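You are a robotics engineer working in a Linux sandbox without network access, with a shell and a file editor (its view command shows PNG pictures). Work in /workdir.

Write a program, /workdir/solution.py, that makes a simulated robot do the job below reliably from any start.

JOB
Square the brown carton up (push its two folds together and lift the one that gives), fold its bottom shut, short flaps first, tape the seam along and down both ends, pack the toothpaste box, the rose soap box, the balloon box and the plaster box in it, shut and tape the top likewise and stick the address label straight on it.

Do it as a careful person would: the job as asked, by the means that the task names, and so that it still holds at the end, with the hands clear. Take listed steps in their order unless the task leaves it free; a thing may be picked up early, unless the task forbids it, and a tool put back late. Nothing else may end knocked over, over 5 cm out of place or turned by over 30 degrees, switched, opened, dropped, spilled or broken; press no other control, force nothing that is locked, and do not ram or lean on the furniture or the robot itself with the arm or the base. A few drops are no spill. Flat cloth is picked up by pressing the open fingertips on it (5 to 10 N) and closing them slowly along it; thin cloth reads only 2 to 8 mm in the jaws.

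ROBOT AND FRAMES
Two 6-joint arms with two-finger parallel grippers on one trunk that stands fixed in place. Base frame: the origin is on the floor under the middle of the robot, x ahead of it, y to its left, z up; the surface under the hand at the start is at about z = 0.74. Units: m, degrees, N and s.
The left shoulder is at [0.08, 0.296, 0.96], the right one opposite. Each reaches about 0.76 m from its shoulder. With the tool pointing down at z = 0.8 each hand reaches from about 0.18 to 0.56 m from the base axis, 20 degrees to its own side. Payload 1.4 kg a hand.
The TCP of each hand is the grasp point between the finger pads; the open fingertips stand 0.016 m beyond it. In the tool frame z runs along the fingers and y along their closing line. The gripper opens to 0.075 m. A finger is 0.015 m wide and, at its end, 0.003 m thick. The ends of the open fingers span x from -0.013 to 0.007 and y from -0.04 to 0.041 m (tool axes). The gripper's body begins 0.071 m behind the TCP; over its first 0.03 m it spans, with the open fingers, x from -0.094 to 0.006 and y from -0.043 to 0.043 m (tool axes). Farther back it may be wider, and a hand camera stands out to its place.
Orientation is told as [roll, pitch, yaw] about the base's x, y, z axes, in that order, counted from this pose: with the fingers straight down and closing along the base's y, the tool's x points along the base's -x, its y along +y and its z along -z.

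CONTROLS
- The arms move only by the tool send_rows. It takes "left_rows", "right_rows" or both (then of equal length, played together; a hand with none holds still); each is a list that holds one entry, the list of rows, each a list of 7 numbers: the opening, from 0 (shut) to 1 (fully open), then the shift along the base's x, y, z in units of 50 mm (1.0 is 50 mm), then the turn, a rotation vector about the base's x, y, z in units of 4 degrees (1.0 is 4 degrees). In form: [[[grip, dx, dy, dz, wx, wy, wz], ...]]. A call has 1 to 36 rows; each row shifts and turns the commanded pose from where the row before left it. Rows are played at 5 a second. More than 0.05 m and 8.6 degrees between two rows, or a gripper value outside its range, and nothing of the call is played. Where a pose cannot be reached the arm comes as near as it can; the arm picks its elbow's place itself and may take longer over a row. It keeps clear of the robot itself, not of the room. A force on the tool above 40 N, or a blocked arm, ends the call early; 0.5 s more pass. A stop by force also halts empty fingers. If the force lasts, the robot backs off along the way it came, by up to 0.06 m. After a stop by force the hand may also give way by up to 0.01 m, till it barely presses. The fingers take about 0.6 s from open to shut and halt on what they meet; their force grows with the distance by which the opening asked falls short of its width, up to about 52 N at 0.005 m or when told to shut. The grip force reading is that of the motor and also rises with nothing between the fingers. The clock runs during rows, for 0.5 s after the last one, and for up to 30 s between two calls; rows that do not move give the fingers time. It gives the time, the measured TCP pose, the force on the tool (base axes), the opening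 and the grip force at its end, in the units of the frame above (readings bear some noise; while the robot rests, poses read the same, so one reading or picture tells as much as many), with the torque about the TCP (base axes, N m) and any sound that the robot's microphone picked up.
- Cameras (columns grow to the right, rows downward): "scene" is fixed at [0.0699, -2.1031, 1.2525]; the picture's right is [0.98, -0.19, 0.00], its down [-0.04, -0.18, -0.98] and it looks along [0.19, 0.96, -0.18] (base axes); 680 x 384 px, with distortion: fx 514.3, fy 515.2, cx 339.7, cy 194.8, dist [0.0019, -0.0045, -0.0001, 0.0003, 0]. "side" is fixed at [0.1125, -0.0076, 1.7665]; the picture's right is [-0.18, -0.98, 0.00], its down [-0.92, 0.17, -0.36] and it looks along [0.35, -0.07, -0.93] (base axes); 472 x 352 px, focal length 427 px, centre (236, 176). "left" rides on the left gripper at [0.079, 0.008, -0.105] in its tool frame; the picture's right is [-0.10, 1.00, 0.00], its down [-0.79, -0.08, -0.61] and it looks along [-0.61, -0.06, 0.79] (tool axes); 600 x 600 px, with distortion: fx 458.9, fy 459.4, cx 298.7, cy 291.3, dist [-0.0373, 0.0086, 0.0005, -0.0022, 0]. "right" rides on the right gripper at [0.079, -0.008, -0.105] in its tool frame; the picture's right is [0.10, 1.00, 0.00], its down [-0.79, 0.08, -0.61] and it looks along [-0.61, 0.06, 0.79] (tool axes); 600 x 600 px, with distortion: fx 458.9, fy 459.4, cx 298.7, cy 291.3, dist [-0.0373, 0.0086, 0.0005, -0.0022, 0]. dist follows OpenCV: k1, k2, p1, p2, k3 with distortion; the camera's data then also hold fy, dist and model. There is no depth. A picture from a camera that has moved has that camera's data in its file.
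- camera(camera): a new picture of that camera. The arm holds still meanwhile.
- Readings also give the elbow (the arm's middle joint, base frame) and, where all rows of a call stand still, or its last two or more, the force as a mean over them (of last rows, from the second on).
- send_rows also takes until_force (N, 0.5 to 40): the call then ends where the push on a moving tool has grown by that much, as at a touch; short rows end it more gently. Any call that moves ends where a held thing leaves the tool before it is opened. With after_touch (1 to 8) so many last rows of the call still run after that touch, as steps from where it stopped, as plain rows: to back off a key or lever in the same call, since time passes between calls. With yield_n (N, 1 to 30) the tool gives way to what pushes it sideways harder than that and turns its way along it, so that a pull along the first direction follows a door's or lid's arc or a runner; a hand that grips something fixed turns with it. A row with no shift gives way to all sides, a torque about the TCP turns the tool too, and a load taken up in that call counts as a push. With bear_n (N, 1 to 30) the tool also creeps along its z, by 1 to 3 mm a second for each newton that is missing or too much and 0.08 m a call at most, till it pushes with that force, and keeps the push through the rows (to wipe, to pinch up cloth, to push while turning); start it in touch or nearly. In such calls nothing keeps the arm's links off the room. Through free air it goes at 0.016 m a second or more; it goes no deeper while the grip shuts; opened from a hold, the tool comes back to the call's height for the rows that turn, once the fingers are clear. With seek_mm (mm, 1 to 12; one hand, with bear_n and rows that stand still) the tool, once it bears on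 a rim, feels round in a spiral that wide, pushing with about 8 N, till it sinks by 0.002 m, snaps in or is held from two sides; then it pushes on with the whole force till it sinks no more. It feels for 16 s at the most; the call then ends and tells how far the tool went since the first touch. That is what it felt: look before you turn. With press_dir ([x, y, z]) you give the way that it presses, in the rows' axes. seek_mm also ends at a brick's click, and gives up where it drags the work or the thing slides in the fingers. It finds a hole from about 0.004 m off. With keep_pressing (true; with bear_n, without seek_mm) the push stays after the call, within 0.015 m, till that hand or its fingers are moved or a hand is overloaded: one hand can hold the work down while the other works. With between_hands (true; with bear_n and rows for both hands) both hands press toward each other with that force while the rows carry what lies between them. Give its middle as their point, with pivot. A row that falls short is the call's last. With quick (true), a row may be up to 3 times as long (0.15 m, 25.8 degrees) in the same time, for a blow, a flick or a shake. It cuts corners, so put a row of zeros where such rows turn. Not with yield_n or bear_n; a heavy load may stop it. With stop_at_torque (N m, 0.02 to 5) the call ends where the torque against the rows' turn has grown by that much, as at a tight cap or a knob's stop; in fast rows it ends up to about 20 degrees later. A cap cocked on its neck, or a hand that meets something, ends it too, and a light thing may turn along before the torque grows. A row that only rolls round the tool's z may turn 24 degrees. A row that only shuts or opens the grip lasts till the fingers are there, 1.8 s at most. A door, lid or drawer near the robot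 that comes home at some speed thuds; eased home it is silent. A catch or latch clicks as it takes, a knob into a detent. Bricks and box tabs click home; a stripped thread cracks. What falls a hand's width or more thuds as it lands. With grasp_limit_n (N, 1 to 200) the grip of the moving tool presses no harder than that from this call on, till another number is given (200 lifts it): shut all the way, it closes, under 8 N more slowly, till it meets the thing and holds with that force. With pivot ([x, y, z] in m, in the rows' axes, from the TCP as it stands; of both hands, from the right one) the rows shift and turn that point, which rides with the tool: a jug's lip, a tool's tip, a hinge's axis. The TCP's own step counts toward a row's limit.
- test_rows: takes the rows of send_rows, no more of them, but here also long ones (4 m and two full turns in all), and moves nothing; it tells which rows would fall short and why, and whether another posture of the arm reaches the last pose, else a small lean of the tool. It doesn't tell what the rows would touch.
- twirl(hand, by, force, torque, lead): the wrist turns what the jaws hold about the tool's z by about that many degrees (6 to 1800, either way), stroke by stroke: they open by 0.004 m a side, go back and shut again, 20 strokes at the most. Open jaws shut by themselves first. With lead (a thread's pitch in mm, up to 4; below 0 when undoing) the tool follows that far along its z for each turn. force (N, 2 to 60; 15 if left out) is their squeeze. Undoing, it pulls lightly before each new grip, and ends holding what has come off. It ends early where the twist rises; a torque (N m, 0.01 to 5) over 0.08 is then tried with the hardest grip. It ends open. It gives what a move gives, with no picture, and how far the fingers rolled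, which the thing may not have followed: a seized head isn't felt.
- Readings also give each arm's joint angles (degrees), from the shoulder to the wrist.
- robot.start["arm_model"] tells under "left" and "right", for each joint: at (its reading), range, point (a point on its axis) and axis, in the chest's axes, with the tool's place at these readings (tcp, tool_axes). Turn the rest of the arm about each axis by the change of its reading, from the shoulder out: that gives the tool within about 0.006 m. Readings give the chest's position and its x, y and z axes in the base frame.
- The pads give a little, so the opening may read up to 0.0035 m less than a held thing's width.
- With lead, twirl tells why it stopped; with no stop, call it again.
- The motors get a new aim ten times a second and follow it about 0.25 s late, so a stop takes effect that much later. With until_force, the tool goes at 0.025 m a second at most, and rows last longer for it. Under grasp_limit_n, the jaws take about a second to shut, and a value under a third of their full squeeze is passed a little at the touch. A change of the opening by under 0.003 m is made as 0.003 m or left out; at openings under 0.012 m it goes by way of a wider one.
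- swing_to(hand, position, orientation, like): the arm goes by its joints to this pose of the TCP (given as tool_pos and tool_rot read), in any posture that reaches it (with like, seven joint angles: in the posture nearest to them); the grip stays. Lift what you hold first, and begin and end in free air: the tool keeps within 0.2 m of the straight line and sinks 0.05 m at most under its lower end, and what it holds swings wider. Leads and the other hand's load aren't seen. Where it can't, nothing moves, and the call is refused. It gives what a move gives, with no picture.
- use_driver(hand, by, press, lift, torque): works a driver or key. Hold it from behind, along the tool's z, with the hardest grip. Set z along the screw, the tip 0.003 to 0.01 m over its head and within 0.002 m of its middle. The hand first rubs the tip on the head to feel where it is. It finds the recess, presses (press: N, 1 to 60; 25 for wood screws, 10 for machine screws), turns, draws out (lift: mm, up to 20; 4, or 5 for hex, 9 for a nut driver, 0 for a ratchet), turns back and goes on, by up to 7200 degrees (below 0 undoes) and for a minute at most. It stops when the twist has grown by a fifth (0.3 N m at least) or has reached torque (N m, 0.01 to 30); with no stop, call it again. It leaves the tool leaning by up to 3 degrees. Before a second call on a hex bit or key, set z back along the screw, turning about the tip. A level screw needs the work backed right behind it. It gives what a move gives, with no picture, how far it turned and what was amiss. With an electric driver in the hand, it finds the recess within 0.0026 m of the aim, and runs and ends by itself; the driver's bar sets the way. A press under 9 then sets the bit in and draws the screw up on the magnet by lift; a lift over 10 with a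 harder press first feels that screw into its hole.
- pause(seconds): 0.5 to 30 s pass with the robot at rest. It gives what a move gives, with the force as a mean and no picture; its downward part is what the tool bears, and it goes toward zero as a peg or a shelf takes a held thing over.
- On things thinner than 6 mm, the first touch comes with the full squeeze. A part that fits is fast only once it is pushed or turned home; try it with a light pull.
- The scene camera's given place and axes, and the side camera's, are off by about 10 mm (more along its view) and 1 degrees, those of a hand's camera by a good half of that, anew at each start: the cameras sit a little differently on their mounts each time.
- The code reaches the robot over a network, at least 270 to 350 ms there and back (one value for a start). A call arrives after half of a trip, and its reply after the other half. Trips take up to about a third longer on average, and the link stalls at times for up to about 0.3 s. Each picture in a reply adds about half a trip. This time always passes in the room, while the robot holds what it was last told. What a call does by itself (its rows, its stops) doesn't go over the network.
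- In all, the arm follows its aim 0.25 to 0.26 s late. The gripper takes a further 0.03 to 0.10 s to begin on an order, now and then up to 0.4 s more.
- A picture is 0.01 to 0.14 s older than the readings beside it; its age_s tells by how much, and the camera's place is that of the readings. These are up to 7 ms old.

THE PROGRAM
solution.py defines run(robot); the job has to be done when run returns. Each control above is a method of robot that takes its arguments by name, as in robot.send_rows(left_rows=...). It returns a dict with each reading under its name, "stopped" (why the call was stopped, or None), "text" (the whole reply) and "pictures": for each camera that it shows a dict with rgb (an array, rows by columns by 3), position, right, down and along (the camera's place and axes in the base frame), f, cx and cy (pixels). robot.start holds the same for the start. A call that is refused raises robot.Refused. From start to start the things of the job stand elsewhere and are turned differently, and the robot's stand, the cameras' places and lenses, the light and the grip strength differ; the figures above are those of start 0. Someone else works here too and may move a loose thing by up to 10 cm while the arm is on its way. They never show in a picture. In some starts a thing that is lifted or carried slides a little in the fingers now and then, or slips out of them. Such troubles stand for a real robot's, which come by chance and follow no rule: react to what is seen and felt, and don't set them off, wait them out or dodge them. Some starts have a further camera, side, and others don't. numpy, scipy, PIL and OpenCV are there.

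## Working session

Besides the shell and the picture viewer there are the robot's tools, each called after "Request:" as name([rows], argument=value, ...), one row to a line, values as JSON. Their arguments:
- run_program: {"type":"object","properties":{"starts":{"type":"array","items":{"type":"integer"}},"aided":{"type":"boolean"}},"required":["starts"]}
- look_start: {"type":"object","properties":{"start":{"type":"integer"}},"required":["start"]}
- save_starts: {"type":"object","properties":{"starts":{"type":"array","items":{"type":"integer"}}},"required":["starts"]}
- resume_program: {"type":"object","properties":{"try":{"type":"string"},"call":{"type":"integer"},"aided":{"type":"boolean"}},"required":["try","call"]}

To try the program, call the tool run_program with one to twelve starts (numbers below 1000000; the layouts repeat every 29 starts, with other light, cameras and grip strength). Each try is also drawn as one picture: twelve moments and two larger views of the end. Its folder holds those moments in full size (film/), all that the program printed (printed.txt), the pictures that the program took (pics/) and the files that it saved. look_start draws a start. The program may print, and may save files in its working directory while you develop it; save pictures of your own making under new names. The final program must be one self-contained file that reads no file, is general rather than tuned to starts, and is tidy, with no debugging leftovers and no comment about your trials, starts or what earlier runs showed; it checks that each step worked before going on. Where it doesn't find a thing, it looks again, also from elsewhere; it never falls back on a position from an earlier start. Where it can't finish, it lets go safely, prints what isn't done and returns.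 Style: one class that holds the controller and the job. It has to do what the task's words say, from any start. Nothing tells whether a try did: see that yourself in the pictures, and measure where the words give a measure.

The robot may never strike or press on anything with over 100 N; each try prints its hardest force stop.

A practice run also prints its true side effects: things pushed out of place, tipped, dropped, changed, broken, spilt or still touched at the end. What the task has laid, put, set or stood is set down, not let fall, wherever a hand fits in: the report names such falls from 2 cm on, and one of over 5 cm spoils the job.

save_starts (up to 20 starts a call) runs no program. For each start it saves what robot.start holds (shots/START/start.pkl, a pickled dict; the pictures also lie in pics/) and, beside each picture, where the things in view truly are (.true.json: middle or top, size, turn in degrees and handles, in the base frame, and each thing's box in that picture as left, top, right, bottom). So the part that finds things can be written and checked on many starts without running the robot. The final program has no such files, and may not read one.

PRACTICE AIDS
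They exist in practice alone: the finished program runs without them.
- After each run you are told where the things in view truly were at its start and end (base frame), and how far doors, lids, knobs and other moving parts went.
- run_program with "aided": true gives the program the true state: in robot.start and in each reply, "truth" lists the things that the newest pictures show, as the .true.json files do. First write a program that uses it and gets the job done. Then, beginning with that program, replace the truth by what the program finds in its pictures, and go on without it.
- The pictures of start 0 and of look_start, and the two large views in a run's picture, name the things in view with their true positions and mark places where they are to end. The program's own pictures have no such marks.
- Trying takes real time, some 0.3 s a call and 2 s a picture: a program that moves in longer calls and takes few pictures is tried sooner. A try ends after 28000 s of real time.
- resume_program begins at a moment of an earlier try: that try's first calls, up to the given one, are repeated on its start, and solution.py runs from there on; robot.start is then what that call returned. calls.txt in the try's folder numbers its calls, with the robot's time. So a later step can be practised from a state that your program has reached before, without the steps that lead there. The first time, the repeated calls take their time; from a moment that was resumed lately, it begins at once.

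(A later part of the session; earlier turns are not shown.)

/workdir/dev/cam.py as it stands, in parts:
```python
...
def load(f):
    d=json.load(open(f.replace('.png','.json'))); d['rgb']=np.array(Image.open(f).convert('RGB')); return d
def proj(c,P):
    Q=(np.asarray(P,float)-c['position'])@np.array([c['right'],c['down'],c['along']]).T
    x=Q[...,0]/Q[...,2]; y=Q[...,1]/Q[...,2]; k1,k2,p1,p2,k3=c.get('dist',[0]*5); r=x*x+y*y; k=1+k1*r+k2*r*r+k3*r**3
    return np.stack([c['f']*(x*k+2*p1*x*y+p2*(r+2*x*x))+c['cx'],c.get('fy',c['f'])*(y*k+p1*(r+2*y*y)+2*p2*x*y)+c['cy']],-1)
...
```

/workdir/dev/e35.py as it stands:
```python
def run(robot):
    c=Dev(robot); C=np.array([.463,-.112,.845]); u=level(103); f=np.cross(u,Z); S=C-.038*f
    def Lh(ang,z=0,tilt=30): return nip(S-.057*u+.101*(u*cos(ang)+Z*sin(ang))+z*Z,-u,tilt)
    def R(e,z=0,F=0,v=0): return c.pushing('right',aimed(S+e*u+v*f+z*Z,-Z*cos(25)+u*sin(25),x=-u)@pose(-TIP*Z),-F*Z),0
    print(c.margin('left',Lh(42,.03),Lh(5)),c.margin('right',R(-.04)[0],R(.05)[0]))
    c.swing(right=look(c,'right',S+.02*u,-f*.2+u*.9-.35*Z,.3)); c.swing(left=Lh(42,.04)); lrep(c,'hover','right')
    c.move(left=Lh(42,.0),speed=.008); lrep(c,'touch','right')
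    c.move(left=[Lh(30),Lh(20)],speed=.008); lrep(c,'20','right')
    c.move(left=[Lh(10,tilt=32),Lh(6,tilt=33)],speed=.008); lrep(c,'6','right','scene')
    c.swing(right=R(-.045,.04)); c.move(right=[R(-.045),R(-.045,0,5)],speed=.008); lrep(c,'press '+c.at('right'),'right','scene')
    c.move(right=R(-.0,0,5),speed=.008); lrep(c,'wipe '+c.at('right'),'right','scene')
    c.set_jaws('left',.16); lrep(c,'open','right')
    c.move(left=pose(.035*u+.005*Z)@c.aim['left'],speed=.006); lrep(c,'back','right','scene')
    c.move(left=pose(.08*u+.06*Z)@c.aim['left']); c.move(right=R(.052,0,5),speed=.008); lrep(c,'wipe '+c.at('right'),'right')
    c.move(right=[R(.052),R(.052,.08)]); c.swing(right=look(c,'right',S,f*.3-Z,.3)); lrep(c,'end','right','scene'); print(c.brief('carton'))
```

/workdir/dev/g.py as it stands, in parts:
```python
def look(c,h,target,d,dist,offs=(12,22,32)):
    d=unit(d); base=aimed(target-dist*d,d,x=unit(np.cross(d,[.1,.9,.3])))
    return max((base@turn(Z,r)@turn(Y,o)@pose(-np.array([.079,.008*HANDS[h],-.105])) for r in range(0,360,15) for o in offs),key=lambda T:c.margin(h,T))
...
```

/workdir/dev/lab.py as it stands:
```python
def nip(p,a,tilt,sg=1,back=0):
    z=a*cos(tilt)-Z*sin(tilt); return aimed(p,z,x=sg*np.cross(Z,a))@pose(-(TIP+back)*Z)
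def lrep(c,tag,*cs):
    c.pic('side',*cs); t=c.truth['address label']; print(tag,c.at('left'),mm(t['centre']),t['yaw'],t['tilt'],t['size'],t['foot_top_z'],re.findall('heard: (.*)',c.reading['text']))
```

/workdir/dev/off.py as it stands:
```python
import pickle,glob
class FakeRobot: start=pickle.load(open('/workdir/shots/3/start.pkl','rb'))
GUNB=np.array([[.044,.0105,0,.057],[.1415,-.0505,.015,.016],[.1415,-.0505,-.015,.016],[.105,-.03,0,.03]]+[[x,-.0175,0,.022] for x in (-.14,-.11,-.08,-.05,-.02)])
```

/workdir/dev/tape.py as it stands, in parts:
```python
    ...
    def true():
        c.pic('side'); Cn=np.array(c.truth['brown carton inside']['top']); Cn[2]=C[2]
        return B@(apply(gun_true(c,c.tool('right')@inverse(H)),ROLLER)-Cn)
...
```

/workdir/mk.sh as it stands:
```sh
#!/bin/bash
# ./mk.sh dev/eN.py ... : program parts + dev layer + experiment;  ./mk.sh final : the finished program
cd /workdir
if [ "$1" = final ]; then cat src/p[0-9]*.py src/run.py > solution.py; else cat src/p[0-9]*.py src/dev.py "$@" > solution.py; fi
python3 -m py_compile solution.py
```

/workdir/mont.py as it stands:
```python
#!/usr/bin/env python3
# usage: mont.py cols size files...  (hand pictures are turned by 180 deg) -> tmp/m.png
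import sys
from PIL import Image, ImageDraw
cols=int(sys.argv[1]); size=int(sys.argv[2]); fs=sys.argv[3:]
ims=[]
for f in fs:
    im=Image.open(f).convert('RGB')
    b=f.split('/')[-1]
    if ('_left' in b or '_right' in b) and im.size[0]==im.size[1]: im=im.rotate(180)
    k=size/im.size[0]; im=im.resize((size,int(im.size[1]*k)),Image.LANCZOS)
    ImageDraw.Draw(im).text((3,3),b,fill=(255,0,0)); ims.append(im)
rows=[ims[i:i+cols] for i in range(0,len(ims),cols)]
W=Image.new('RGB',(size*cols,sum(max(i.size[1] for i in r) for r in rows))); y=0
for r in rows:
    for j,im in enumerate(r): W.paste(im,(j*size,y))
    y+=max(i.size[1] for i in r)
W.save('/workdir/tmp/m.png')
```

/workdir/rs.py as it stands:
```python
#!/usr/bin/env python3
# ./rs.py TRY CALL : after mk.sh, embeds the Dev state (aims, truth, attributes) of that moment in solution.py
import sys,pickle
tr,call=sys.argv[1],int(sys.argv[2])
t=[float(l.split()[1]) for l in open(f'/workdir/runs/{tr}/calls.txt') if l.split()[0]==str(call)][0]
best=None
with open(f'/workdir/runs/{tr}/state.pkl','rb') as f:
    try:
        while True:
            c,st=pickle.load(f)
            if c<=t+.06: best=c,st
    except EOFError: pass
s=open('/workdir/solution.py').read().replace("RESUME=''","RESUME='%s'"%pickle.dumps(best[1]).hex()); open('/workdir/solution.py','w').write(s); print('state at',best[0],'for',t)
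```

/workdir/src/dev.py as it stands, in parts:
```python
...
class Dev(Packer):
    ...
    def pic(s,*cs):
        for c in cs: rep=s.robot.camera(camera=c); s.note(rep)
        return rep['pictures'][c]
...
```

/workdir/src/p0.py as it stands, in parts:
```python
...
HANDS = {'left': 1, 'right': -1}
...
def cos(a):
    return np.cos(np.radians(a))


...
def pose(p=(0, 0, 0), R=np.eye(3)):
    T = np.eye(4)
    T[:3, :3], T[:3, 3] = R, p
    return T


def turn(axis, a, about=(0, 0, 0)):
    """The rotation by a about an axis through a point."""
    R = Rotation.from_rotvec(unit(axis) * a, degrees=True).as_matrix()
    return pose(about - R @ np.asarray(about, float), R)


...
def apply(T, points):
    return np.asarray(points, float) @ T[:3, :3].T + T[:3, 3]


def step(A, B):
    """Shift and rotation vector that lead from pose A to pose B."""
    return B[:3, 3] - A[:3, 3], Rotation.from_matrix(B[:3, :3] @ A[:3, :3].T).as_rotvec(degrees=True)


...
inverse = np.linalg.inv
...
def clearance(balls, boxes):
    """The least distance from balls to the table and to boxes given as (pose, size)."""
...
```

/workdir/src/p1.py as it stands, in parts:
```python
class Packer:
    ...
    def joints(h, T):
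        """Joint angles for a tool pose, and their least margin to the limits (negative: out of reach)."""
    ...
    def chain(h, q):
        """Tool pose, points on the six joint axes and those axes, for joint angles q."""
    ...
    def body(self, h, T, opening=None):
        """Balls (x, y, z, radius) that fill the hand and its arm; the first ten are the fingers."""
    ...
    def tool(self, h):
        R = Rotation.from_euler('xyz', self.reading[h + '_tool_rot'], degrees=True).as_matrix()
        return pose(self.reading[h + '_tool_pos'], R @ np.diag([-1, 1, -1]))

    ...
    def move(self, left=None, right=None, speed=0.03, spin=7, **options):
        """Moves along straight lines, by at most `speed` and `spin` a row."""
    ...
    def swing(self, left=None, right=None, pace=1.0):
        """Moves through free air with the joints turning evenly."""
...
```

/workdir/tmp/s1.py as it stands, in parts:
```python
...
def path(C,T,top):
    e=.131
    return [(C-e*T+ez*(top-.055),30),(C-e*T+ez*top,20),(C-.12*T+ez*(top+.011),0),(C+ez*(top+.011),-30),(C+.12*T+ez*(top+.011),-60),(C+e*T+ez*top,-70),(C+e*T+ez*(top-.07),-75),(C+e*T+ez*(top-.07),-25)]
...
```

View /workdir/tmp/m.png

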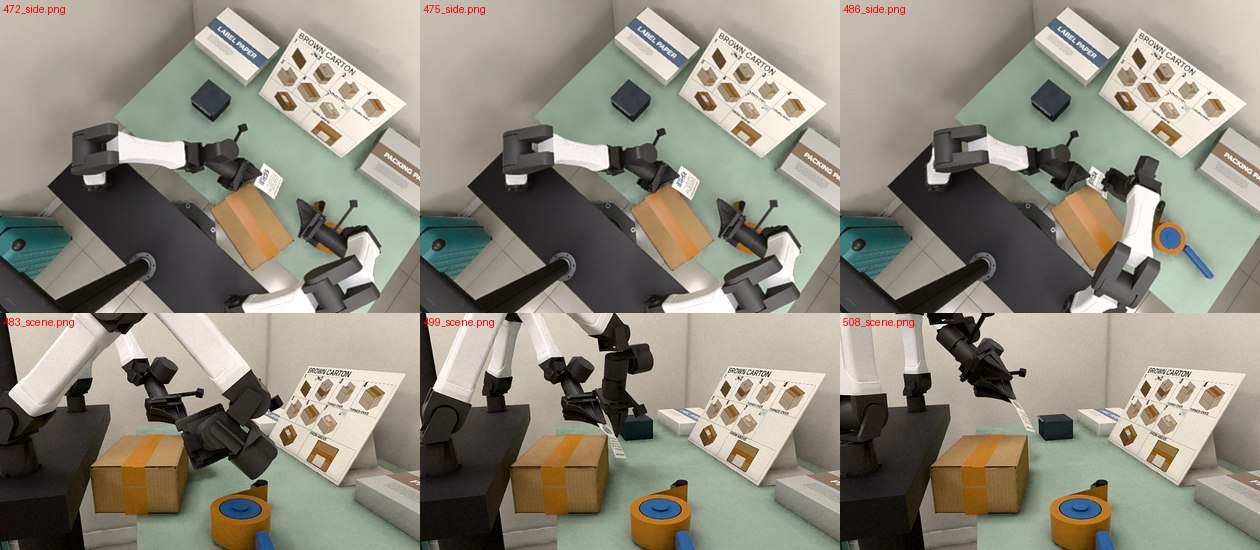

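```bash
cd /workdir && python3 - <<'E'
s=open('dev/e35.py').read()
s=s.replace("c.swing(right=look(c,'right',S+.02*u,-f*.2+u*.9-.35*Z,.3));","c.move(right=pose(.15*Z)@c.aim['right']); c.swing(right=R(-.15,.15));")
s=s.replace("c.swing(right=look(c,'right',S,f*.3-Z,.3))","c.swing(right=R(-.03,.17))")
open('dev/e35.py','w').write(s)
E
./mk.sh dev/g.py dev/t.py dev/lab.py dev/e35.py && ./rs.py 059_start3 400
```

```text
state at 747.8 for 749.1
```

Request:
resume_program(try="059_start3", call=400, aided=true)

```text
start 3: the program ran to its end; ended at 791 s after 40 calls; force stops 0; side effects: none; picture: runs/061_start3/film.png
truly, at the start (base frame, m): toothpaste box middle [0.31, 0.191, 0.756], turned 104.0 degrees; brown carton inside top [0.405, -0.005, 0.828], turned -90.0 degrees; rose soap box middle [0.419, 0.245, 0.755], turned 168.0 degrees; balloon box middle [0.351, 0.367, 0.758], turned 138.0 degrees; plaster box middle [0.335, -0.37, 0.753], turned -93.0 degrees; address label middle [0.535, 0.24, 0.815], turned -90.0 degrees; blue tape gun middle [0.484, -0.441, 0.769], turned 10.0 degrees; brown carton right bottom flap middle [0.36, -0.21, 0.745], turned to -0.0 degrees (shut 90.0, open 0.0); brown carton back bottom flap middle [0.356, -0.175, 0.752], turned to 0.0 degrees (shut 90.0, open 0.0); brown carton right wall middle [0.45, -0.21, 0.745], turned to 2.0 degrees (shut 90.0, open 0.0); brown carton back wall middle [0.45, -0.175, 0.752], turned to 178.0 degrees (shut 90.0, open 0.0); brown carton right top flap middle [0.54, -0.21, 0.745], turned to -0.0 degrees (shut 90.0, open 0.0); brown carton back top flap middle [0.544, -0.175, 0.752], turned to 0.0 degrees (shut 90.0, open 0.0)
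truly, at the end (base frame, m): brown carton middle [0.54, -0.044, 0.792], turned -80.0 degrees; address label middle [0.412, -0.065, 0.845], turned -169.0 degrees; brown carton left top flap middle [0.439, 0.019, 0.839], turned to 90.0 degrees (shut 90.0, open 0.0); brown carton back top flap middle [0.411, -0.064, 0.843], turned to 90.3 degrees (shut 90.0, open 0.0); brown carton left wall middle [0.433, 0.062, 0.792], turned to 91.0 degrees (shut 90.0, open 0.0); brown carton front top flap middle [0.497, -0.052, 0.843], turned to 90.2 degrees (shut 90.0, open 0.0); brown carton back wall middle [0.368, -0.072, 0.792], turned to 89.0 degrees (shut 90.0, open 0.0); brown carton right top flap middle [0.469, -0.136, 0.839], turned to 90.0 degrees (shut 90.0, open 0.0); brown carton back bottom flap middle [0.411, -0.064, 0.742], turned to 90.0 degrees (shut 90.0, open 0.0); brown carton front bottom flap middle [0.497, -0.052, 0.742], turned to 90.0 degrees (shut 90.0, open 0.0); brown carton right wall middle [0.476, -0.178, 0.792], turned to 91.0 degrees (shut 90.0, open 0.0); label feeder middle [0.561, 0.24, 0.777], turned -90.0 degrees; blue tape gun middle [0.445, -0.465, 0.769], turned 79.0 degrees; leaflet middle [0.829, -0.09, 0.873], turned -90.0 degrees
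truly, parts that move: brown carton right bottom flap turns from 90 (shut) to 0 (open) degrees: -0 at the start, -0 to 89.7 on the way, 89.7 at the end; brown carton back bottom flap turns from 90 (shut) to 0 (open) degrees: 0 at the start, 0 to 90 on the way, 90 at the end; brown carton right wall turns from 90 (shut) to 0 (open) degrees: 2 at the start, 2 to 91 on the way, 91 at the end; brown carton back wall turns from 90 (shut) to 0 (open) degrees: 178 at the start, 89 to 178 on the way, 89 at the end; brown carton right top flap turns from 90 (shut) to 0 (open) degrees: -0 at the start, -0 to 90 on the way, 90 at the end; brown carton back top flap turns from 90 (shut) to 0 (open) degrees: 0 at the start, 0 to 90.3 on the way, 90.3 at the end; brown carton left wall turns from 90 (shut) to 0 (open) degrees: 91 at the start, 91 to 91 on the way, 91 at the end; brown carton front top flap turns from 90 (shut) to 0 (open) degrees: 90.3 at the start, 90.2 to 90.3 on the way, 90.2 at the end
7.435005804053532 30.43806630597325
hover l tip[ 422 -102  953] F[ 1 -2 -1] w0 [ 426 -133  918] -165.0 43 [0.076, 0.114, 0.0] [0.881, 0.955] []
touch l tip[ 421 -102  913] F[0 0 1] w0 [ 425 -135  880] -165.0 41 [0.076, 0.114, 0.0] [0.844, 0.915] []
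20 l tip[416 -83 879] F[ 0 -1  0] w0 [ 422 -124  863] -165.0 18 [0.076, 0.114, 0.0] [0.844, 0.882] []
6 l tip[416 -80 861] F[-1  2  3] w0 [ 423 -123  855] -166.0 1 [0.076, 0.114, 0.0] [0.844, 0.865] []
press r tip[ 435 -167  845] F[-1  0  7] w0 l tip[416 -80 861] F[-1  0  3] w0 [ 423 -123  855] -166.0 0 [0.076, 0.114, 0.0] [0.844, 0.865] []
wipe r tip[ 428 -146  843] F[ 0 -5  8] w0 l tip[416 -80 861] F[-1  2  3] w0 [ 423 -123  855] -166.0 0 [0.076, 0.114, 0.0] [0.844, 0.865] []
open l tip[415 -78 857] F[0 1 1] w12 [ 422 -120  850] -166.0 0 [0.076, 0.114, 0.0] [0.844, 0.856] []
back l tip[407 -42 858] F[-1 -1 -1] w12 [ 422 -120  845] -166.0 0 [0.076, 0.114, 0.0] [0.844, 0.845] []
  !! 780s reach left -5 [387  47 929] [  27    2  139   -5   50 -123]
wipe r tip[415 -84 844] F[ 1 -4  9] w0 l tip[389  33 919] F[-1  0  0] w12 [413 -65 845] -169.0 0 [0.076, 0.114, 0.0] [0.844, 0.845] []
end l tip[390  33 919] F[-1  1  0] w12 [412 -65 845] -169.0 0 [0.076, 0.114, 0.0] [0.844, 0.845] []
C:[540 -44 792]y-80t90 bbf:90 btf:90 bw:89 fbf:90 ftf:90 ltf:90 lw:91 rtf:90 rw:91
```

```bash
cd /workdir
./mont.py 3 420 $(ls runs/061_start3/pics/*_right.png | sort | tail -7 | sed -n '1p;2p;4p;5p;7p') $(ls runs/061_start3/pics/*_side.png | sort | tail -1)
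```

```text
(no output)
```

View /workdir/tmp/m.png

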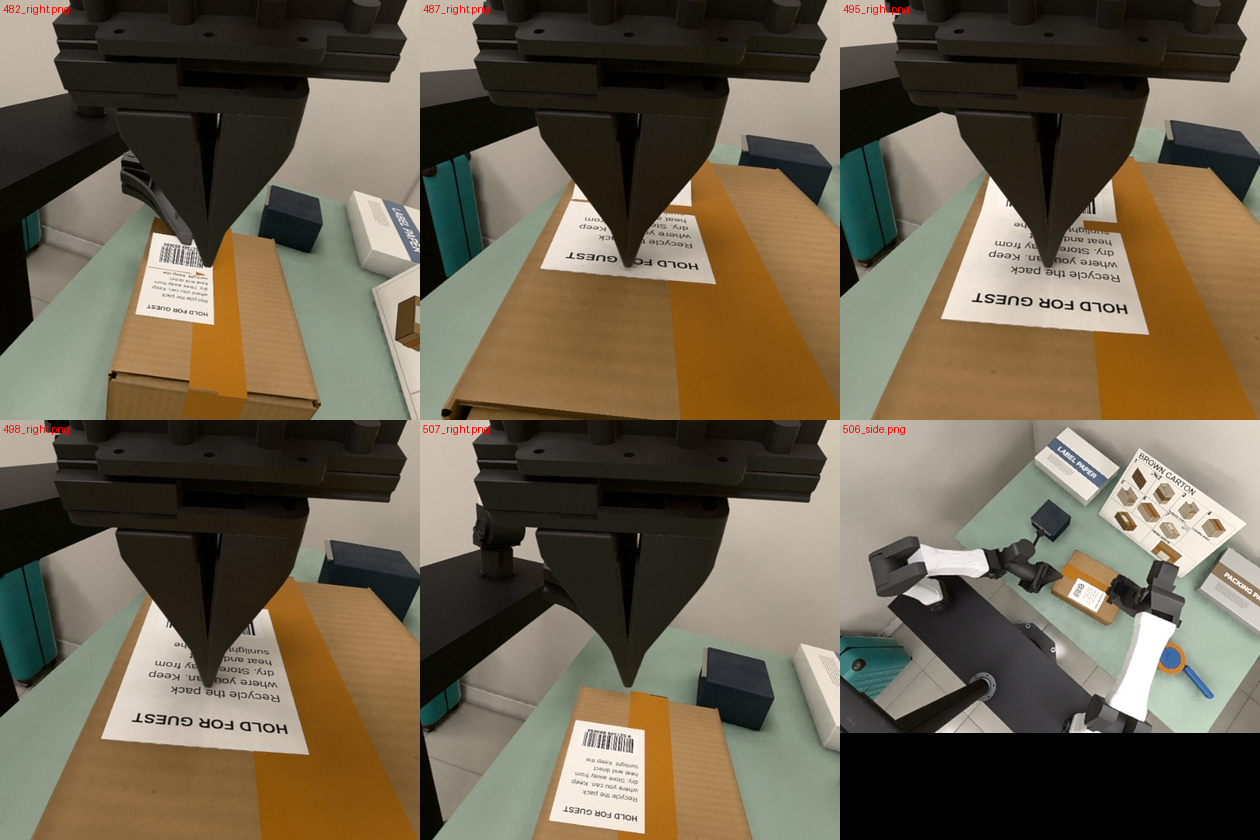

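```bash
cd /workdir
python3 - <<'E'
import json
for c in ('left','right'):
    print(open(f'/workdir/shots/0/pics/000_{c}.json').read()[:700])
    for t in json.load(open(f'/workdir/shots/0/pics/000_{c}.true.json'))['things']: print(t)
import pickle
s=pickle.load(open('/workdir/shots/0/start.pkl','rb')); print(s['arm_model']['left'])
E
cat dev/cam.py
```

```text
{"position": [0.2341, 0.2483, 1.1221], "right": [0.0972, 0.9953, 0.0055], "down": [0.7864, -0.0802, 0.6126], "along": [0.6101, -0.0551, -0.7904], "f": 458.9, "cx": 298.7, "cy": 291.3, "fy": 459.4, "dist": [-0.0373, 0.0086, 0.0005, -0.0022, 0], "model": "radial", "age_s": 0.028}
{'name': 'brown carton', 'centre': [0.502, 0.022, 0.742], 'size': [0.24, 0.101, 0.004], 'yaw': -89.0, 'tilt': 0, 'foot_top_z': [0.74, 0.743], 'box': [18, 228, 228, 311]}
{'name': 'toothpaste box', 'centre': [0.342, 0.232, 0.756], 'size': [0.135, 0.038, 0.032], 'yaw': -73.0, 'tilt': 0, 'foot_top_z': [0.74, 0.772], 'box': [180, 26, 367, 168]}
{'name': 'brown carton inside', 'top': [0.457, 0.021, 0.828], 'size': [0.228, 0.158], 'yaw': -89.0}
{'name': 'rose soap box', 'centre': [0.446, 0.235, 0.755], 'size': [0.082, 0.054, 0.03], 'yaw': -101.0, 'tilt': 0, 'foot_top_z': [0.74, 0.77], 'box': [249, 181, 347, 251]}
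{'name': 'balloon box', 'centre': [0.357, 0.373, 0.758], 'size': [0.072, 0.048, 0.036], 'yaw': -102.0, 'tilt': 0, 'foot_top_z': [0.74, 0.776], 'box': [399, 47, 521, 129]}
{'name': 'plaster box', 'centre': [0.464, -0.362, 0.753], 'size': [0.078, 0.05, 0.026], 'yaw': -76.0, 'tilt': 0, 'foot_top_z': [0.74, 0.766]}
{'name': 'address label', 'centre': [0.596, 0.236, 0.815], 'size': [0.076, 0.114, 0.0], 'yaw': -59.0, 'tilt': 0, 'foot_top_z': [0.814, 0.816], 'box': [260, 327, 388, 417]}
{'name': 'blue tape gun', 'centre': [0.468, -0.483, 0.769], 'size': [0.307, 0.125, 0.058], 'yaw': -14.0, 'tilt': 0, 'foot_top_z': [0.74, 0.798], 'handles': [[0.373, -0.478, 0.769]]}
{'name': 'brown carton left bottom flap', 'centre': [0.411, 0.055, 0.749], 'handles': [[0.377, 0.027, 0.75]], 'moves': 'turns', 'axis': [0.02, -1.0, 0.03], 'pivot': [0.454, 0.056, 0.749], 'now': 0.0, 'shut_open': [90.0, 0.0], 'box': [-17, 147, 196, 274]}
{'name': 'brown carton right bottom flap', 'centre': [0.416, -0.185, 0.745], 'handles': [[0.381, -0.158, 0.744]], 'moves': 'turns', 'axis': [-0.02, 1.0, -0.03], 'pivot': [0.46, -0.184, 0.745], 'now': -0.0, 'shut_open': [90.0, 0.0]}
{'name': 'brown carton back bottom flap', 'centre': [0.412, -0.15, 0.752], 'handles': [[0.378, -0.19, 0.752]], 'moves': 'turns', 'axis': [0.02, -1.0, 0.0], 'pivot': [0.455, -0.149, 0.752], 'now': 0.0, 'shut_open': [90.0, 0.0], 'box': [-17, 218, 20, 279]}
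{'name': 'brown carton front bottom flap', 'centre': [0.408, 0.02, 0.742], 'handles': [[0.372, 0.058, 0.742]], 'moves': 'turns', 'axis': [-0.02, 1.0, 0.0], 'pivot': [0.451, 0.021, 0.742], 'now': 0.0, 'shut_open': [90.0, 0.0], 'box': [-17, 141, 195, 266]}
{'name': 'brown carton left wall', 'centre': [0.501, 0.057, 0.749], 'moves': 'turns', 'axis': [-1.0, -0.02, 0.0], 'pivot': [0.503, -0.028, 0.75], 'now': 2.0, 'shut_open': [90.0, 0.0], 'box': [25, 234, 227, 342]}
{'name': 'label feeder', 'centre': [0.619, 0.249, 0.777], 'size': [0.12, 0.118, 0.075], 'yaw': -59.0, 'tilt': 0, 'foot_top_z': [0.74, 0.815], 'box': [266, 286, 417, 433]}
{'name': 'brown carton back wall', 'centre': [0.505, -0.148, 0.752], 'moves': 'turns', 'axis': [-1.0, -0.02, 0.0], 'pivot': [0.508, -0.268, 0.75], 'now': 178.0, 'shut_open': [90.0, 0.0], 'box': [-17, 269, 75, 362]}
{'name': 'brown carton left top flap', 'centre': [0.591, 0.059, 0.749], 'handles': [[0.625, 0.06, 0.749]], 'moves': 'turns', 'axis': [-0.02, 1.0, -0.03], 'pivot': [0.548, 0.058, 0.749], 'now': 0.0, 'shut_open': [90.0, 0.0], 'box': [75, 310, 244, 372]}
{"position": [0.2047, -0.4333, 1.0609], "right": [-0.0943, 0.9955, -0.0089], "down": [0.7882, 0.0801, 0.6102], "along": [0.6081, 0.0506, -0.7922], "f": 458.9, "cx": 298.7, "cy": 291.3, "fy": 459.4, "dist": [-0.0373, 0.0086, 0.0005, -0.0022, 0], "model": "radial", "age_s": 0.03}
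{'name': 'brown carton', 'centre': [0.502, 0.022, 0.742], 'size': [0.24, 0.101, 0.004], 'yaw': -89.0, 'tilt': 0, 'foot_top_z': [0.74, 0.743]}
{'name': 'toothpaste box', 'centre': [0.342, 0.232, 0.756], 'size': [0.135, 0.038, 0.032], 'yaw': -73.0, 'tilt': 0, 'foot_top_z': [0.74, 0.772]}
{'name': 'brown carton inside', 'top': [0.457, 0.021, 0.828], 'size': [0.228, 0.158], 'yaw': -89.0}
{'name': 'rose soap box', 'centre': [0.446, 0.235, 0.755], 'size': [0.082, 0.054, 0.03], 'yaw': -101.0, 'tilt': 0, 'foot_top_z': [0.74, 0.77]}
{'name': 'balloon box', 'centre': [0.357, 0.373, 0.758], 'size': [0.072, 0.048, 0.036], 'yaw': -102.0, 'tilt': 0, 'foot_top_z': [0.74, 0.776]}
{'name': 'plaster box', 'centre': [0.464, -0.362, 0.753], 'size': [0.078, 0.05, 0.026], 'yaw': -76.0, 'tilt': 0, 'foot_top_z': [0.74, 0.766], 'box': [305, 272, 398, 341]}
{'name': 'address label', 'centre': [0.596, 0.236, 0.815], 'size': [0.076, 0.114, 0.0], 'yaw': -59.0, 'tilt': 0, 'foot_top_z': [0.814, 0.816]}
{'name': 'blue tape gun', 'centre': [0.468, -0.483, 0.769], 'size': [0.307, 0.125, 0.058], 'yaw': -14.0, 'tilt': 0, 'foot_top_z': [0.74, 0.798], 'handles': [[0.373, -0.478, 0.769]], 'box': [155, 135, 276, 421]}
{'name': 'brown carton left bottom flap', 'centre': [0.411, 0.055, 0.749], 'handles': [[0.377, 0.027, 0.75]], 'moves': 'turns', 'axis': [0.02, -1.0, 0.03], 'pivot': [0.454, 0.056, 0.749], 'now': 0.0, 'shut_open': [90.0, 0.0]}
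{'name': 'brown carton right bottom flap', 'centre': [0.416, -0.185, 0.745], 'handles': [[0.381, -0.158, 0.744]], 'moves': 'turns', 'axis': [-0.02, 1.0, -0.03], 'pivot': [0.46, -0.184, 0.745], 'now': -0.0, 'shut_open': [90.0, 0.0], 'box': [455, 226, 611, 306]}
{'name': 'brown carton back bottom flap', 'centre': [0.412, -0.15, 0.752], 'handles': [[0.378, -0.19, 0.752]], 'moves': 'turns', 'axis': [0.02, -1.0, 0.0], 'pivot': [0.455, -0.149, 0.752], 'now': 0.0, 'shut_open': [90.0, 0.0], 'box': [457, 225, 611, 316]}
{'name': 'brown carton front bottom flap', 'centre': [0.408, 0.02, 0.742], 'handles': [[0.372, 0.058, 0.742]], 'moves': 'turns', 'axis': [-0.02, 1.0, 0.0], 'pivot': [0.451, 0.021, 0.742], 'now': 0.0, 'shut_open': [90.0, 0.0]}
{'name': 'brown carton left wall', 'centre': [0.501, 0.057, 0.749], 'moves': 'turns', 'axis': [-1.0, -0.02, 0.0], 'pivot': [0.503, -0.028, 0.75], 'now': 2.0, 'shut_open': [90.0, 0.0]}
{'name': 'label feeder', 'centre': [0.619, 0.249, 0.777], 'size': [0.12, 0.118, 0.075], 'yaw': -59.0, 'tilt': 0, 'foot_top_z': [0.74, 0.815]}
{'name': 'brown carton back wall', 'centre': [0.505, -0.148, 0.752], 'moves': 'turns', 'axis': [-1.0, -0.02, 0.0], 'pivot': [0.508, -0.268, 0.75], 'now': 178.0, 'shut_open': [90.0, 0.0], 'box': [460, 308, 611, 388]}
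{'name': 'brown carton left top flap', 'centre': [0.591, 0.059, 0.749], 'handles': [[0.625, 0.06, 0.749]], 'moves': 'turns', 'axis': [-0.02, 1.0, -0.03], 'pivot': [0.548, 0.058, 0.749], 'now': 0.0, 'shut_open': [90.0, 0.0]}
{'at': [11.28, 7.2, 0.0, 88.34, 84.4, 90.27, 11.25], 'range': [[-148.0, 173.0], [-88.0, 118.0], [0.0, 0.0], [2.0, 175.0], [-88.0, 88.0], [2.0, 178.0], [-118.0, 118.0]], 'point': [[0.06, 0.3, -0.0409], [0.0796, 0.2961, 0.0], [0.0796, 0.2961, 0.0], [0.1121, 0.2896, 0.2619], [0.3569, 0.2408, 0.298], [0.3957, 0.233, 0.224], [0.3571, 0.2409, 0.1887]], 'axis': [[0.0, 0.0, -1.0], [0.1956, 0.9807, 0.0], [0.0, 0.0, 0.0], [0.1956, 0.9807, 0.0], [0.1956, 0.9807, 0.0], [0.9807, -0.1956, 0.0011], [-0.002, -0.0043, 1.0]], 'slides': [False, False, False, False, False, False, False], 'tcp': [0.3133, 0.2415, 0.0576], 'tool_axes': [[-1.0, 0.0005, -0.002], [0.0005, 1.0, 0.0043], [0.002, 0.0043, -1.0]]}
import json, numpy as np, cv2
from PIL import Image
def load(f):
    d=json.load(open(f.replace('.png','.json'))); d['rgb']=np.array(Image.open(f).convert('RGB')); return d
def proj(c,P):
    Q=(np.asarray(P,float)-c['position'])@np.array([c['right'],c['down'],c['along']]).T
    x=Q[...,0]/Q[...,2]; y=Q[...,1]/Q[...,2]; k1,k2,p1,p2,k3=c.get('dist',[0]*5); r=x*x+y*y; k=1+k1*r+k2*r*r+k3*r**3
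    return np.stack([c['f']*(x*k+2*p1*x*y+p2*(r+2*x*x))+c['cx'],c.get('fy',c['f'])*(y*k+p1*(r+2*y*y)+2*p2*x*y)+c['cy']],-1)
def ray(c,uv):
    K=np.array([[c['f'],0,c['cx']],[0,c.get('fy',c['f']),c['cy']],[0,0,1]]); uv=np.array(uv,float)
    n=cv2.undistortPoints(uv.reshape(-1,1,2),K,np.array(c.get('dist',[0]*5),float)).reshape(-1,2)
    return (np.c_[n,np.ones(len(n))]@np.array([c['right'],c['down'],c['along']])).reshape(uv.shape[:-1]+(3,))
def onz(c,uv,z):
    d=ray(c,uv); p=np.array(c['position']); return p+d*((z-p[2])/d[...,2])[...,None]
def ortho(c,O,a,b,ra,rb,res,grid=0.01):
    A,B=np.meshgrid(np.arange(ra[0],ra[1],res),np.arange(rb[0],rb[1],res))
    uv=proj(c,np.array(O)+A[...,None]*np.array(a)+B[...,None]*np.array(b)).astype(np.float32)
    im=cv2.remap(c['rgb'],uv[...,0],uv[...,1],cv2.INTER_CUBIC)
    if grid:
        o=im.copy()
        for v in np.arange(np.ceil(ra[0]/grid),ra[1]/grid):
            x=int(round((v*grid-ra[0])/res)); cv2.line(o,(x,0),(x,im.shape[0]),(255,0,0) if v%5==0 else (0,200,255),1)
        for v in np.arange(np.ceil(rb[0]/grid),rb[1]/grid):
            y=int(round((v*grid-rb[0])/res)); cv2.line(o,(0,y),(im.shape[1],y),(255,0,0) if v%5==0 else (0,200,255),1)
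        im=cv2.addWeighted(im,.7,o,.3,0)
    return im
```

```bash
cd /workdir && cat > dev/e36.py <<'E'
def run(robot):
    c=Dev(robot); rng=np.random.default_rng(1); data=[]
    c.pic('side'); pts=np.array([t['centre'] for n,t in c.truth.items() if 'centre' in t and t['centre'][0]<.72 and 'gun' not in n])
    boxes=[(pose([.05,0,.8]),(.2,.8,.18)),(pose([.5,0,.76]),(.7,1.6,.14)),(pose([.85,0,.85]),(.4,1.6,.34))]
    def balls(h,q): return c.body(h,c.chain(h,q)[0],1)[:-4]
    def ok(h,q):
        B=balls(h,q); return clearance(B,boxes)>.015 and (HANDS[h]*B[:,1]-B[:,3]).min()>.012
    def pick(h,q0):
        while True:
            q=np.array([rng.uniform(-25,60),rng.uniform(-15,70),rng.uniform(35,150),rng.uniform(-75,85),rng.uniform(20,160),rng.uniform(-110,110)])
            if not 85<q[1]+q[2]+q[3]<200: continue
            T=c.chain(h,q)[0]; p=apply(T,[.079,0,-.105]); d=T[:3,:3]@[-.61,0,.79]; v=pts-p; r=np.linalg.norm(v,axis=1)
            if ((v@d/r>cos(27))&(r<.55)).sum()>=4 and all(ok(h,q0+k*(q-q0)) for k in np.linspace(1,.1,8)): return q
    c.move(**{h:pose((.33,.3*HANDS[h],1.02),np.diag([-1,1,-1])) for h in HANDS})
    Q={h:c.joints(h,c.tool(h))[0] for h in HANDS}
    for i in range(26):
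        Q={h:pick(h,Q[h]) for h in HANDS}; c.swing(**{h:c.chain(h,Q[h])[0] for h in HANDS})
        for h in HANDS:
            rep=robot.camera(camera=h); p=rep['pictures'][h]
            data.append(dict(h=h,cam={k:v for k,v in p.items() if k!='rgb'},truth=rep['truth'],reading={k:v for k,v in c.reading.items() if k.startswith(h)},goal=Q[h]))
    pickle.dump((robot.start['arm_model'],data),open('cal.pkl','wb'))
E
./mk.sh dev/e36.py
```

```text
(no output)
```

Request:
run_program(starts=[0,3,8], aided=true)

```text
start 0: the program ran to its end; ended at 137 s after 80 calls; force stops 0; side effects: none; picture: runs/062_start0/film.png
truly, at the start (base frame, m): brown carton middle [0.502, 0.022, 0.742], turned -89.0 degrees; toothpaste box middle [0.342, 0.232, 0.756], turned -73.0 degrees; brown carton inside top [0.457, 0.021, 0.828], turned -89.0 degrees; rose soap box middle [0.446, 0.235, 0.755], turned -101.0 degrees; balloon box middle [0.357, 0.373, 0.758], turned -102.0 degrees; plaster box middle [0.464, -0.362, 0.753], turned -76.0 degrees; address label middle [0.596, 0.236, 0.815], turned -59.0 degrees; blue tape gun middle [0.468, -0.483, 0.769], turned -14.0 degrees; brown carton left bottom flap middle [0.411, 0.055, 0.749], turned to 0.0 degrees (shut 90.0, open 0.0); brown carton right bottom flap middle [0.416, -0.185, 0.745], turned to -0.0 degrees (shut 90.0, open 0.0); brown carton back bottom flap middle [0.412, -0.15, 0.752], turned to 0.0 degrees (shut 90.0, open 0.0); brown carton front bottom flap middle [0.408, 0.02, 0.742], turned to 0.0 degrees (shut 90.0, open 0.0); brown carton left wall middle [0.501, 0.057, 0.749], turned to 2.0 degrees (shut 90.0, open 0.0); label feeder middle [0.619, 0.249, 0.777], turned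 -59.0 degrees; brown carton back wall middle [0.505, -0.148, 0.752], turned to 178.0 degrees (shut 90.0, open 0.0); brown carton left top flap middle [0.591, 0.059, 0.749], turned to 0.0 degrees (shut 90.0, open 0.0)
truly, at the end (base frame, m): brown carton middle [0.502, 0.022, 0.742], turned -89.0 degrees; toothpaste box middle [0.342, 0.232, 0.756], turned -73.0 degrees; brown carton inside top [0.457, 0.021, 0.828], turned -89.0 degrees; rose soap box middle [0.446, 0.235, 0.755], turned -101.0 degrees; balloon box middle [0.357, 0.373, 0.758], turned -102.0 degrees; plaster box middle [0.464, -0.362, 0.753], turned -76.0 degrees; address label middle [0.596, 0.236, 0.815], turned -59.0 degrees; brown carton back bottom flap middle [0.412, -0.15, 0.752], turned to 0.0 degrees (shut 90.0, open 0.0); brown carton right bottom flap middle [0.416, -0.185, 0.745], turned to -0.0 degrees (shut 90.0, open 0.0); brown carton back wall middle [0.505, -0.148, 0.752], turned to 178.0 degrees (shut 90.0, open 0.0); brown carton left bottom flap middle [0.411, 0.055, 0.749], turned to 0.0 degrees (shut 90.0, open 0.0); brown carton front bottom flap middle [0.408, 0.02, 0.742], turned to 0.0 degrees (shut 90.0, open 0.0); brown carton left wall middle [0.501, 0.057, 0.749], turned to 2.0 degrees (shut 90.0, open 0.0); label feeder middle [0.619, 0.249, 0.777], turned -59.0 degrees; brown carton back top flap middle [0.599, -0.146, 0.752], turned to 0.0 degrees (shut 90.0, open 0.0); brown carton right top flap middle [0.596, -0.181, 0.745], turned to -0.0 degrees (shut 90.0, open 0.0)
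truly, parts that move: brown carton left bottom flap turns from 90 (shut) to 0 (open) degrees: 0 at the start, 0 to 0 on the way, 0 at the end; brown carton right bottom flap turns from 90 (shut) to 0 (open) degrees: -0 at the start, -0 to -0 on the way, -0 at the end; brown carton back bottom flap turns from 90 (shut) to 0 (open) degrees: 0 at the start, 0 to 0 on the way, 0 at the end; brown carton front bottom flap turns from 90 (shut) to 0 (open) degrees: 0 at the start, 0 to 0 on the way, 0 at the end; brown carton left wall turns from 90 (shut) to 0 (open) degrees: 2 at the start, 2 to 2 on the way, 2 at the end; brown carton back wall turns from 90 (shut) to 0 (open) degrees: 178 at the start, 178 to 178 on the way, 178 at the end; brown carton left top flap turns from 90 (shut) to 0 (open) degrees: 0 at the start, 0 to 0 on the way, 0 at the end; brown carton right top flap turns from 90 (shut) to 0 (open) degrees: -0 at the start, -0 to -0 on the way, -0 at the end

start 3: the program ran to its end; ended at 139 s after 80 calls; force stops 0; side effects: none; picture: runs/062_start3/film.png
truly, at the start (base frame, m): toothpaste box middle [0.31, 0.191, 0.756], turned 104.0 degrees; brown carton inside top [0.405, -0.005, 0.828], turned -90.0 degrees; rose soap box middle [0.419, 0.245, 0.755], turned 168.0 degrees; balloon box middle [0.351, 0.367, 0.758], turned 138.0 degrees; plaster box middle [0.335, -0.37, 0.753], turned -93.0 degrees; address label middle [0.535, 0.24, 0.815], turned -90.0 degrees; blue tape gun middle [0.484, -0.441, 0.769], turned 10.0 degrees; brown carton right bottom flap middle [0.36, -0.21, 0.745], turned to -0.0 degrees (shut 90.0, open 0.0); brown carton back bottom flap middle [0.356, -0.175, 0.752], turned to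 0.0 degrees (shut 90.0, open 0.0); brown carton right wall middle [0.45, -0.21, 0.745], turned to 2.0 degrees (shut 90.0, open 0.0); brown carton back wall middle [0.45, -0.175, 0.752], turned to 178.0 degrees (shut 90.0, open 0.0); brown carton right top flap middle [0.54, -0.21, 0.745], turned to -0.0 degrees (shut 90.0, open 0.0); brown carton back top flap middle [0.544, -0.175, 0.752], turned to 0.0 degrees (shut 90.0, open 0.0)
truly, at the end (base frame, m): brown carton middle [0.45, -0.005, 0.742], turned -90.0 degrees; toothpaste box middle [0.31, 0.191, 0.756], turned 104.0 degrees; brown carton inside top [0.405, -0.005, 0.828], turned -90.0 degrees; rose soap box middle [0.419, 0.245, 0.755], turned 168.0 degrees; balloon box middle [0.351, 0.367, 0.758], turned 138.0 degrees; plaster box middle [0.335, -0.37, 0.753], turned -93.0 degrees; address label middle [0.535, 0.24, 0.815], turned -90.0 degrees; brown carton left bottom flap middle [0.36, 0.03, 0.749], turned to 0.0 degrees (shut 90.0, open 0.0); brown carton right bottom flap middle [0.36, -0.21, 0.745], turned to -0.0 degrees (shut 90.0, open 0.0); brown carton back bottom flap middle [0.356, -0.175, 0.752], turned to 0.0 degrees (shut 90.0, open 0.0); brown carton front bottom flap middle [0.356, -0.005, 0.742], turned to 0.0 degrees (shut 90.0, open 0.0); brown carton left wall middle [0.45, 0.03, 0.749], turned to 2.0 degrees (shut 90.0, open 0.0); brown carton right wall middle [0.45, -0.21, 0.745], turned to 2.0 degrees (shut 90.0, open 0.0); brown carton back wall middle [0.45, -0.175, 0.752], turned to 178.0 degrees (shut 90.0, open 0.0); brown carton left top flap middle [0.54, 0.03, 0.749], turned to 0.0 degrees (shut 90.0, open 0.0); brown carton right top flap middle [0.54, -0.21, 0.745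], turned to -0.0 degrees (shut 90.0, open 0.0)
truly, parts that move: brown carton right bottom flap turns from 90 (shut) to 0 (open) degrees: -0 at the start, -0 to -0 on the way, -0 at the end; brown carton back bottom flap turns from 90 (shut) to 0 (open) degrees: 0 at the start, 0 to 0 on the way, 0 at the end; brown carton right wall turns from 90 (shut) to 0 (open) degrees: 2 at the start, 2 to 2 on the way, 2 at the end; brown carton back wall turns from 90 (shut) to 0 (open) degrees: 178 at the start, 178 to 178 on the way, 178 at the end; brown carton right top flap turns from 90 (shut) to 0 (open) degrees: -0 at the start, -0 to -0 on the way, -0 at the end; brown carton back top flap turns from 90 (shut) to 0 (open) degrees: 0 at the start, 0 to 0 on the way, 0 at the end; brown carton left bottom flap turns from 90 (shut) to 0 (open) degrees: 0 at the start, 0 to 0 on the way, 0 at the end; brown carton left wall turns from 90 (shut) to 0 (open) degrees: 2 at the start, 2 to 2 on the way, 2 at the end

start 8: the program ran to its end; ended at 129 s after 80 calls; force stops 0; side effects: none; picture: runs/062_start8/film.png
truly, at the start (base frame, m): brown carton middle [0.444, 0.017, 0.742], turned -82.0 degrees; toothpaste box middle [0.446, 0.279, 0.756], turned -99.0 degrees; brown carton inside top [0.4, 0.011, 0.828], turned -82.0 degrees; rose soap box middle [0.543, 0.25, 0.755], turned -103.0 degrees; balloon box middle [0.565, 0.457, 0.758], turned -58.0 degrees; plaster box middle [0.425, -0.32, 0.753], turned -87.0 degrees; address label middle [0.648, 0.271, 0.815], turned -83.0 degrees; brown carton left bottom flap middle [0.35, 0.039, 0.749], turned to 0.0 degrees (shut 90.0, open 0.0); brown carton left wall middle [0.439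, 0.052, 0.749], turned to 2.0 degrees (shut 90.0, open 0.0); brown carton front bottom flap middle [0.351, 0.004, 0.742], turned to 0.0 degrees (shut 90.0, open 0.0); brown carton left top flap middle [0.528, 0.065, 0.749], turned to 0.0 degrees (shut 90.0, open 0.0); brown carton right bottom flap middle [0.384, -0.198, 0.745], turned to -0.0 degrees (shut 90.0, open 0.0); brown carton front top flap middle [0.537, 0.031, 0.742], turned to 0.0 degrees (shut 90.0, open 0.0); brown carton back bottom flap middle [0.375, -0.164, 0.752], turned to 0.0 degrees (shut 90.0, open 0.0); blue tape gun middle [0.55, -0.422, 0.769], turned 10.0 degrees; brown carton right wall middle [0.473, -0.186, 0.745], turned to 2.0 degrees (shut 90.0, open 0.0)
truly, at the end (base frame, m): brown carton middle [0.444, 0.017, 0.742], turned -82.0 degrees; toothpaste box middle [0.446, 0.279, 0.756], turned -99.0 degrees; brown carton inside top [0.4, 0.011, 0.828], turned -82.0 degrees; rose soap box middle [0.543, 0.25, 0.755], turned -103.0 degrees; balloon box middle [0.565, 0.457, 0.758], turned -58.0 degrees; plaster box middle [0.425, -0.32, 0.753], turned -87.0 degrees; address label middle [0.648, 0.271, 0.815], turned -83.0 degrees; brown carton left wall middle [0.439, 0.052, 0.749], turned to 2.0 degrees (shut 90.0, open 0.0); brown carton back bottom flap middle [0.375, -0.164, 0.752], turned to 0.0 degrees (shut 90.0, open 0.0); brown carton left top flap middle [0.528, 0.065, 0.749], turned to 0.0 degrees (shut 90.0, open 0.0); brown carton back wall middle [0.468, -0.151, 0.752], turned to 178.0 degrees (shut 90.0, open 0.0); brown carton right bottom flap middle [0.384, -0.198, 0.745], turned to -0.0 degrees (shut 90.0, open 0.0); brown carton right wall middle [0.473, -0.186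, 0.745], turned to 2.0 degrees (shut 90.0, open 0.0); brown carton left bottom flap middle [0.35, 0.039, 0.749], turned to 0.0 degrees (shut 90.0, open 0.0); brown carton front top flap middle [0.537, 0.031, 0.742], turned to 0.0 degrees (shut 90.0, open 0.0); brown carton front bottom flap middle [0.351, 0.004, 0.742], turned to 0.0 degrees (shut 90.0, open 0.0)
truly, parts that move: brown carton left bottom flap turns from 90 (shut) to 0 (open) degrees: 0 at the start, 0 to 0 on the way, 0 at the end; brown carton left wall turns from 90 (shut) to 0 (open) degrees: 2 at the start, 2 to 2 on the way, 2 at the end; brown carton front bottom flap turns from 90 (shut) to 0 (open) degrees: 0 at the start, 0 to 0 on the way, 0 at the end; brown carton left top flap turns from 90 (shut) to 0 (open) degrees: 0 at the start, 0 to 0 on the way, 0 at the end; brown carton right bottom flap turns from 90 (shut) to 0 (open) degrees: -0 at the start, -0 to -0 on the way, -0 at the end; brown carton front top flap turns from 90 (shut) to 0 (open) degrees: 0 at the start, 0 to 0 on the way, 0 at the end; brown carton back bottom flap turns from 90 (shut) to 0 (open) degrees: 0 at the start, 0 to 0 on the way, 0 at the end; brown carton right wall turns from 90 (shut) to 0 (open) degrees: 2 at the start, 2 to 2 on the way, 2 at the end
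```

```bash
cd /workdir && cat > tmp/cal.py <<'E'
exec(''.join(open(f).read() for f in ('src/p0.py','src/p1.py','dev/off.py')))
import sys; sys.path.insert(0,'dev'); from cam import proj
S=np.array(list(itertools.product((-.5,.5),repeat=3)))
def corners(t,yaw,dims):
    n=t['name']
    if n.endswith(' box') or 'label' in n or n=='brown carton': return apply(pose(t['centre'])@turn(Z,t['yaw']),S*t['size'])
    if 'carton' in n and 'now' in t:
        long='front' in n or 'back' in n; sz=(dims[0 if long else 1] if 'flap' in n else dims[2 if long else 3],dims[4] if 'flap' in n else .101,.0035)
        return apply(pose(t['centre'])@turn(Z,yaw)@turn(Y,0 if long else (2 if 'left' in n else 2)),S*sz)
def load(run):
    am,data=pickle.load(open(f'runs/{run}/cal.pkl','rb')); out=[]
    for d in data:
        yaw=[t for t in d['truth'] if 'inside' in t['name']][0]['yaw'] if any('inside' in t['name'] for t in d['truth']) else yaw
        d['yaw']=yaw; d['T']=[t for t in d['truth'] if 'box' in t and corners(t,yaw,[1]*5) is not None]
        q=np.array(d['reading'][d['h']+'_joint angles']); d['q']=np.delete(q,2)
        R=Rotation.from_euler('xyz',d['reading'][d['h']+'_tool_rot'],degrees=True).as_matrix(); d['tool']=pose(d['reading'][d['h']+'_tool_pos'],R@np.diag([-1,1,-1]))
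        c=d['cam']; d['K']=pose(c['position'],Rotation.from_matrix(np.array([c['right'],c['down'],c['along']]).T).as_matrix()); out.append(d)
    return am,out
DIMS=[.238,.164,.24,.17,.085]
def resid(d,K,dims=DIMS):
    c=dict(d['cam'],position=K[:3,3],right=K[:3,0],down=K[:3,1],along=K[:3,2]); r=[]
    for t in d['T']:
        b=np.array(t['box'],float)
        if b.min()<0 or b.max()>599: continue
        uv=proj(c,corners(t,d['yaw'],dims)); r+=list(np.r_[uv.min(0),uv.max(0)]-b)
    return np.array(r)
def delta(p): return pose(p[:3]/1000,Rotation.from_rotvec(p[3:6],degrees=True).as_matrix())
if __name__=='__main__':
  am,D=load(sys.argv[1])
  for h in HANDS:
    for d in D:
        if d['h']!=h: continue
        M=inverse(d['tool'])@d['K']; n=len(resid(d,d['K']))
        e=step(Packer.chain(h,d['q'])[0],d['tool'])
        if n<16: continue
        f=least_squares(lambda p: resid(d,d['tool']@delta(p)@M),np.zeros(6),loss='soft_l1')
        print(h[0],np.round(d['q']).astype(int),n,'err',np.round(f.x[:3]),np.round(f.x[3:],1),'rms %.1f'%np.sqrt(np.mean(f.fun**2)),'| fk',np.round(e[0]*1000,1),np.round(np.linalg.norm(e[1]),1))
E
python3 tmp/cal.py 062_start0
```

```text
(no output)
```

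```bash
cd /workdir && python3 - <<'E'
import pickle
am,data=pickle.load(open('runs/062_start0/cal.pkl','rb'))
print(len(data)); print(data[0]['truth'][:3]); print(data[0]['cam'])
E
ls runs/062_start0/pics | head
```

```text
52
[{'name': 'brown carton', 'centre': [0.502, 0.022, 0.742], 'size': [0.24, 0.101, 0.004], 'yaw': -89.0, 'tilt': 0, 'foot_top_z': [0.74, 0.743]}, {'name': 'toothpaste box', 'centre': [0.342, 0.232, 0.756], 'size': [0.135, 0.038, 0.032], 'yaw': -73.0, 'tilt': 0, 'foot_top_z': [0.74, 0.772]}, {'name': 'brown carton inside', 'top': [0.457, 0.021, 0.828], 'size': [0.228, 0.158], 'yaw': -89.0}]
{'position': array([0.387 , 0.4324, 1.1175]), 'right': array([ 0.8065, -0.2913,  0.5144]), 'down': array([-0.4281, -0.8879,  0.1683]), 'along': array([ 0.4077, -0.356 , -0.8409]), 'f': 458.9, 'cx': 298.7, 'cy': 291.3, 'fy': 459.4, 'dist': array([-0.0373,  0.0086,  0.0005, -0.0022,  0.    ]), 'model': 'radial', 'age_s': 0.035}
000_left.json
000_left.png
000_right.json
000_right.png
000_scene.json
000_scene.png
000_side.json
000_side.png
001_side.json
001_side.png
```

```bash
cd /workdir && ./mont.py 6 260 $(for s in 1 2 4 5 7 9 11 12 13 15 16 18 20 21 23 24 26 28 1000 2001 3002 4003 50004 60005; do echo shots/$s/pics/000_side.png; done); cat mont.py
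```

```text
#!/usr/bin/env python3
# usage: mont.py cols size files...  (hand pictures are turned by 180 deg) -> tmp/m.png
import sys
from PIL import Image, ImageDraw
cols=int(sys.argv[1]); size=int(sys.argv[2]); fs=sys.argv[3:]
ims=[]
for f in fs:
    im=Image.open(f).convert('RGB')
    b=f.split('/')[-1]
    if ('_left' in b or '_right' in b) and im.size[0]==im.size[1]: im=im.rotate(180)
    k=size/im.size[0]; im=im.resize((size,int(im.size[1]*k)),Image.LANCZOS)
    ImageDraw.Draw(im).text((3,3),b,fill=(255,0,0)); ims.append(im)
rows=[ims[i:i+cols] for i in range(0,len(ims),cols)]
W=Image.new('RGB',(size*cols,sum(max(i.size[1] for i in r) for r in rows))); y=0
for r in rows:
    for j,im in enumerate(r): W.paste(im,(j*size,y))
    y+=max(i.size[1] for i in r)
W.save('/workdir/tmp/m.png')
```

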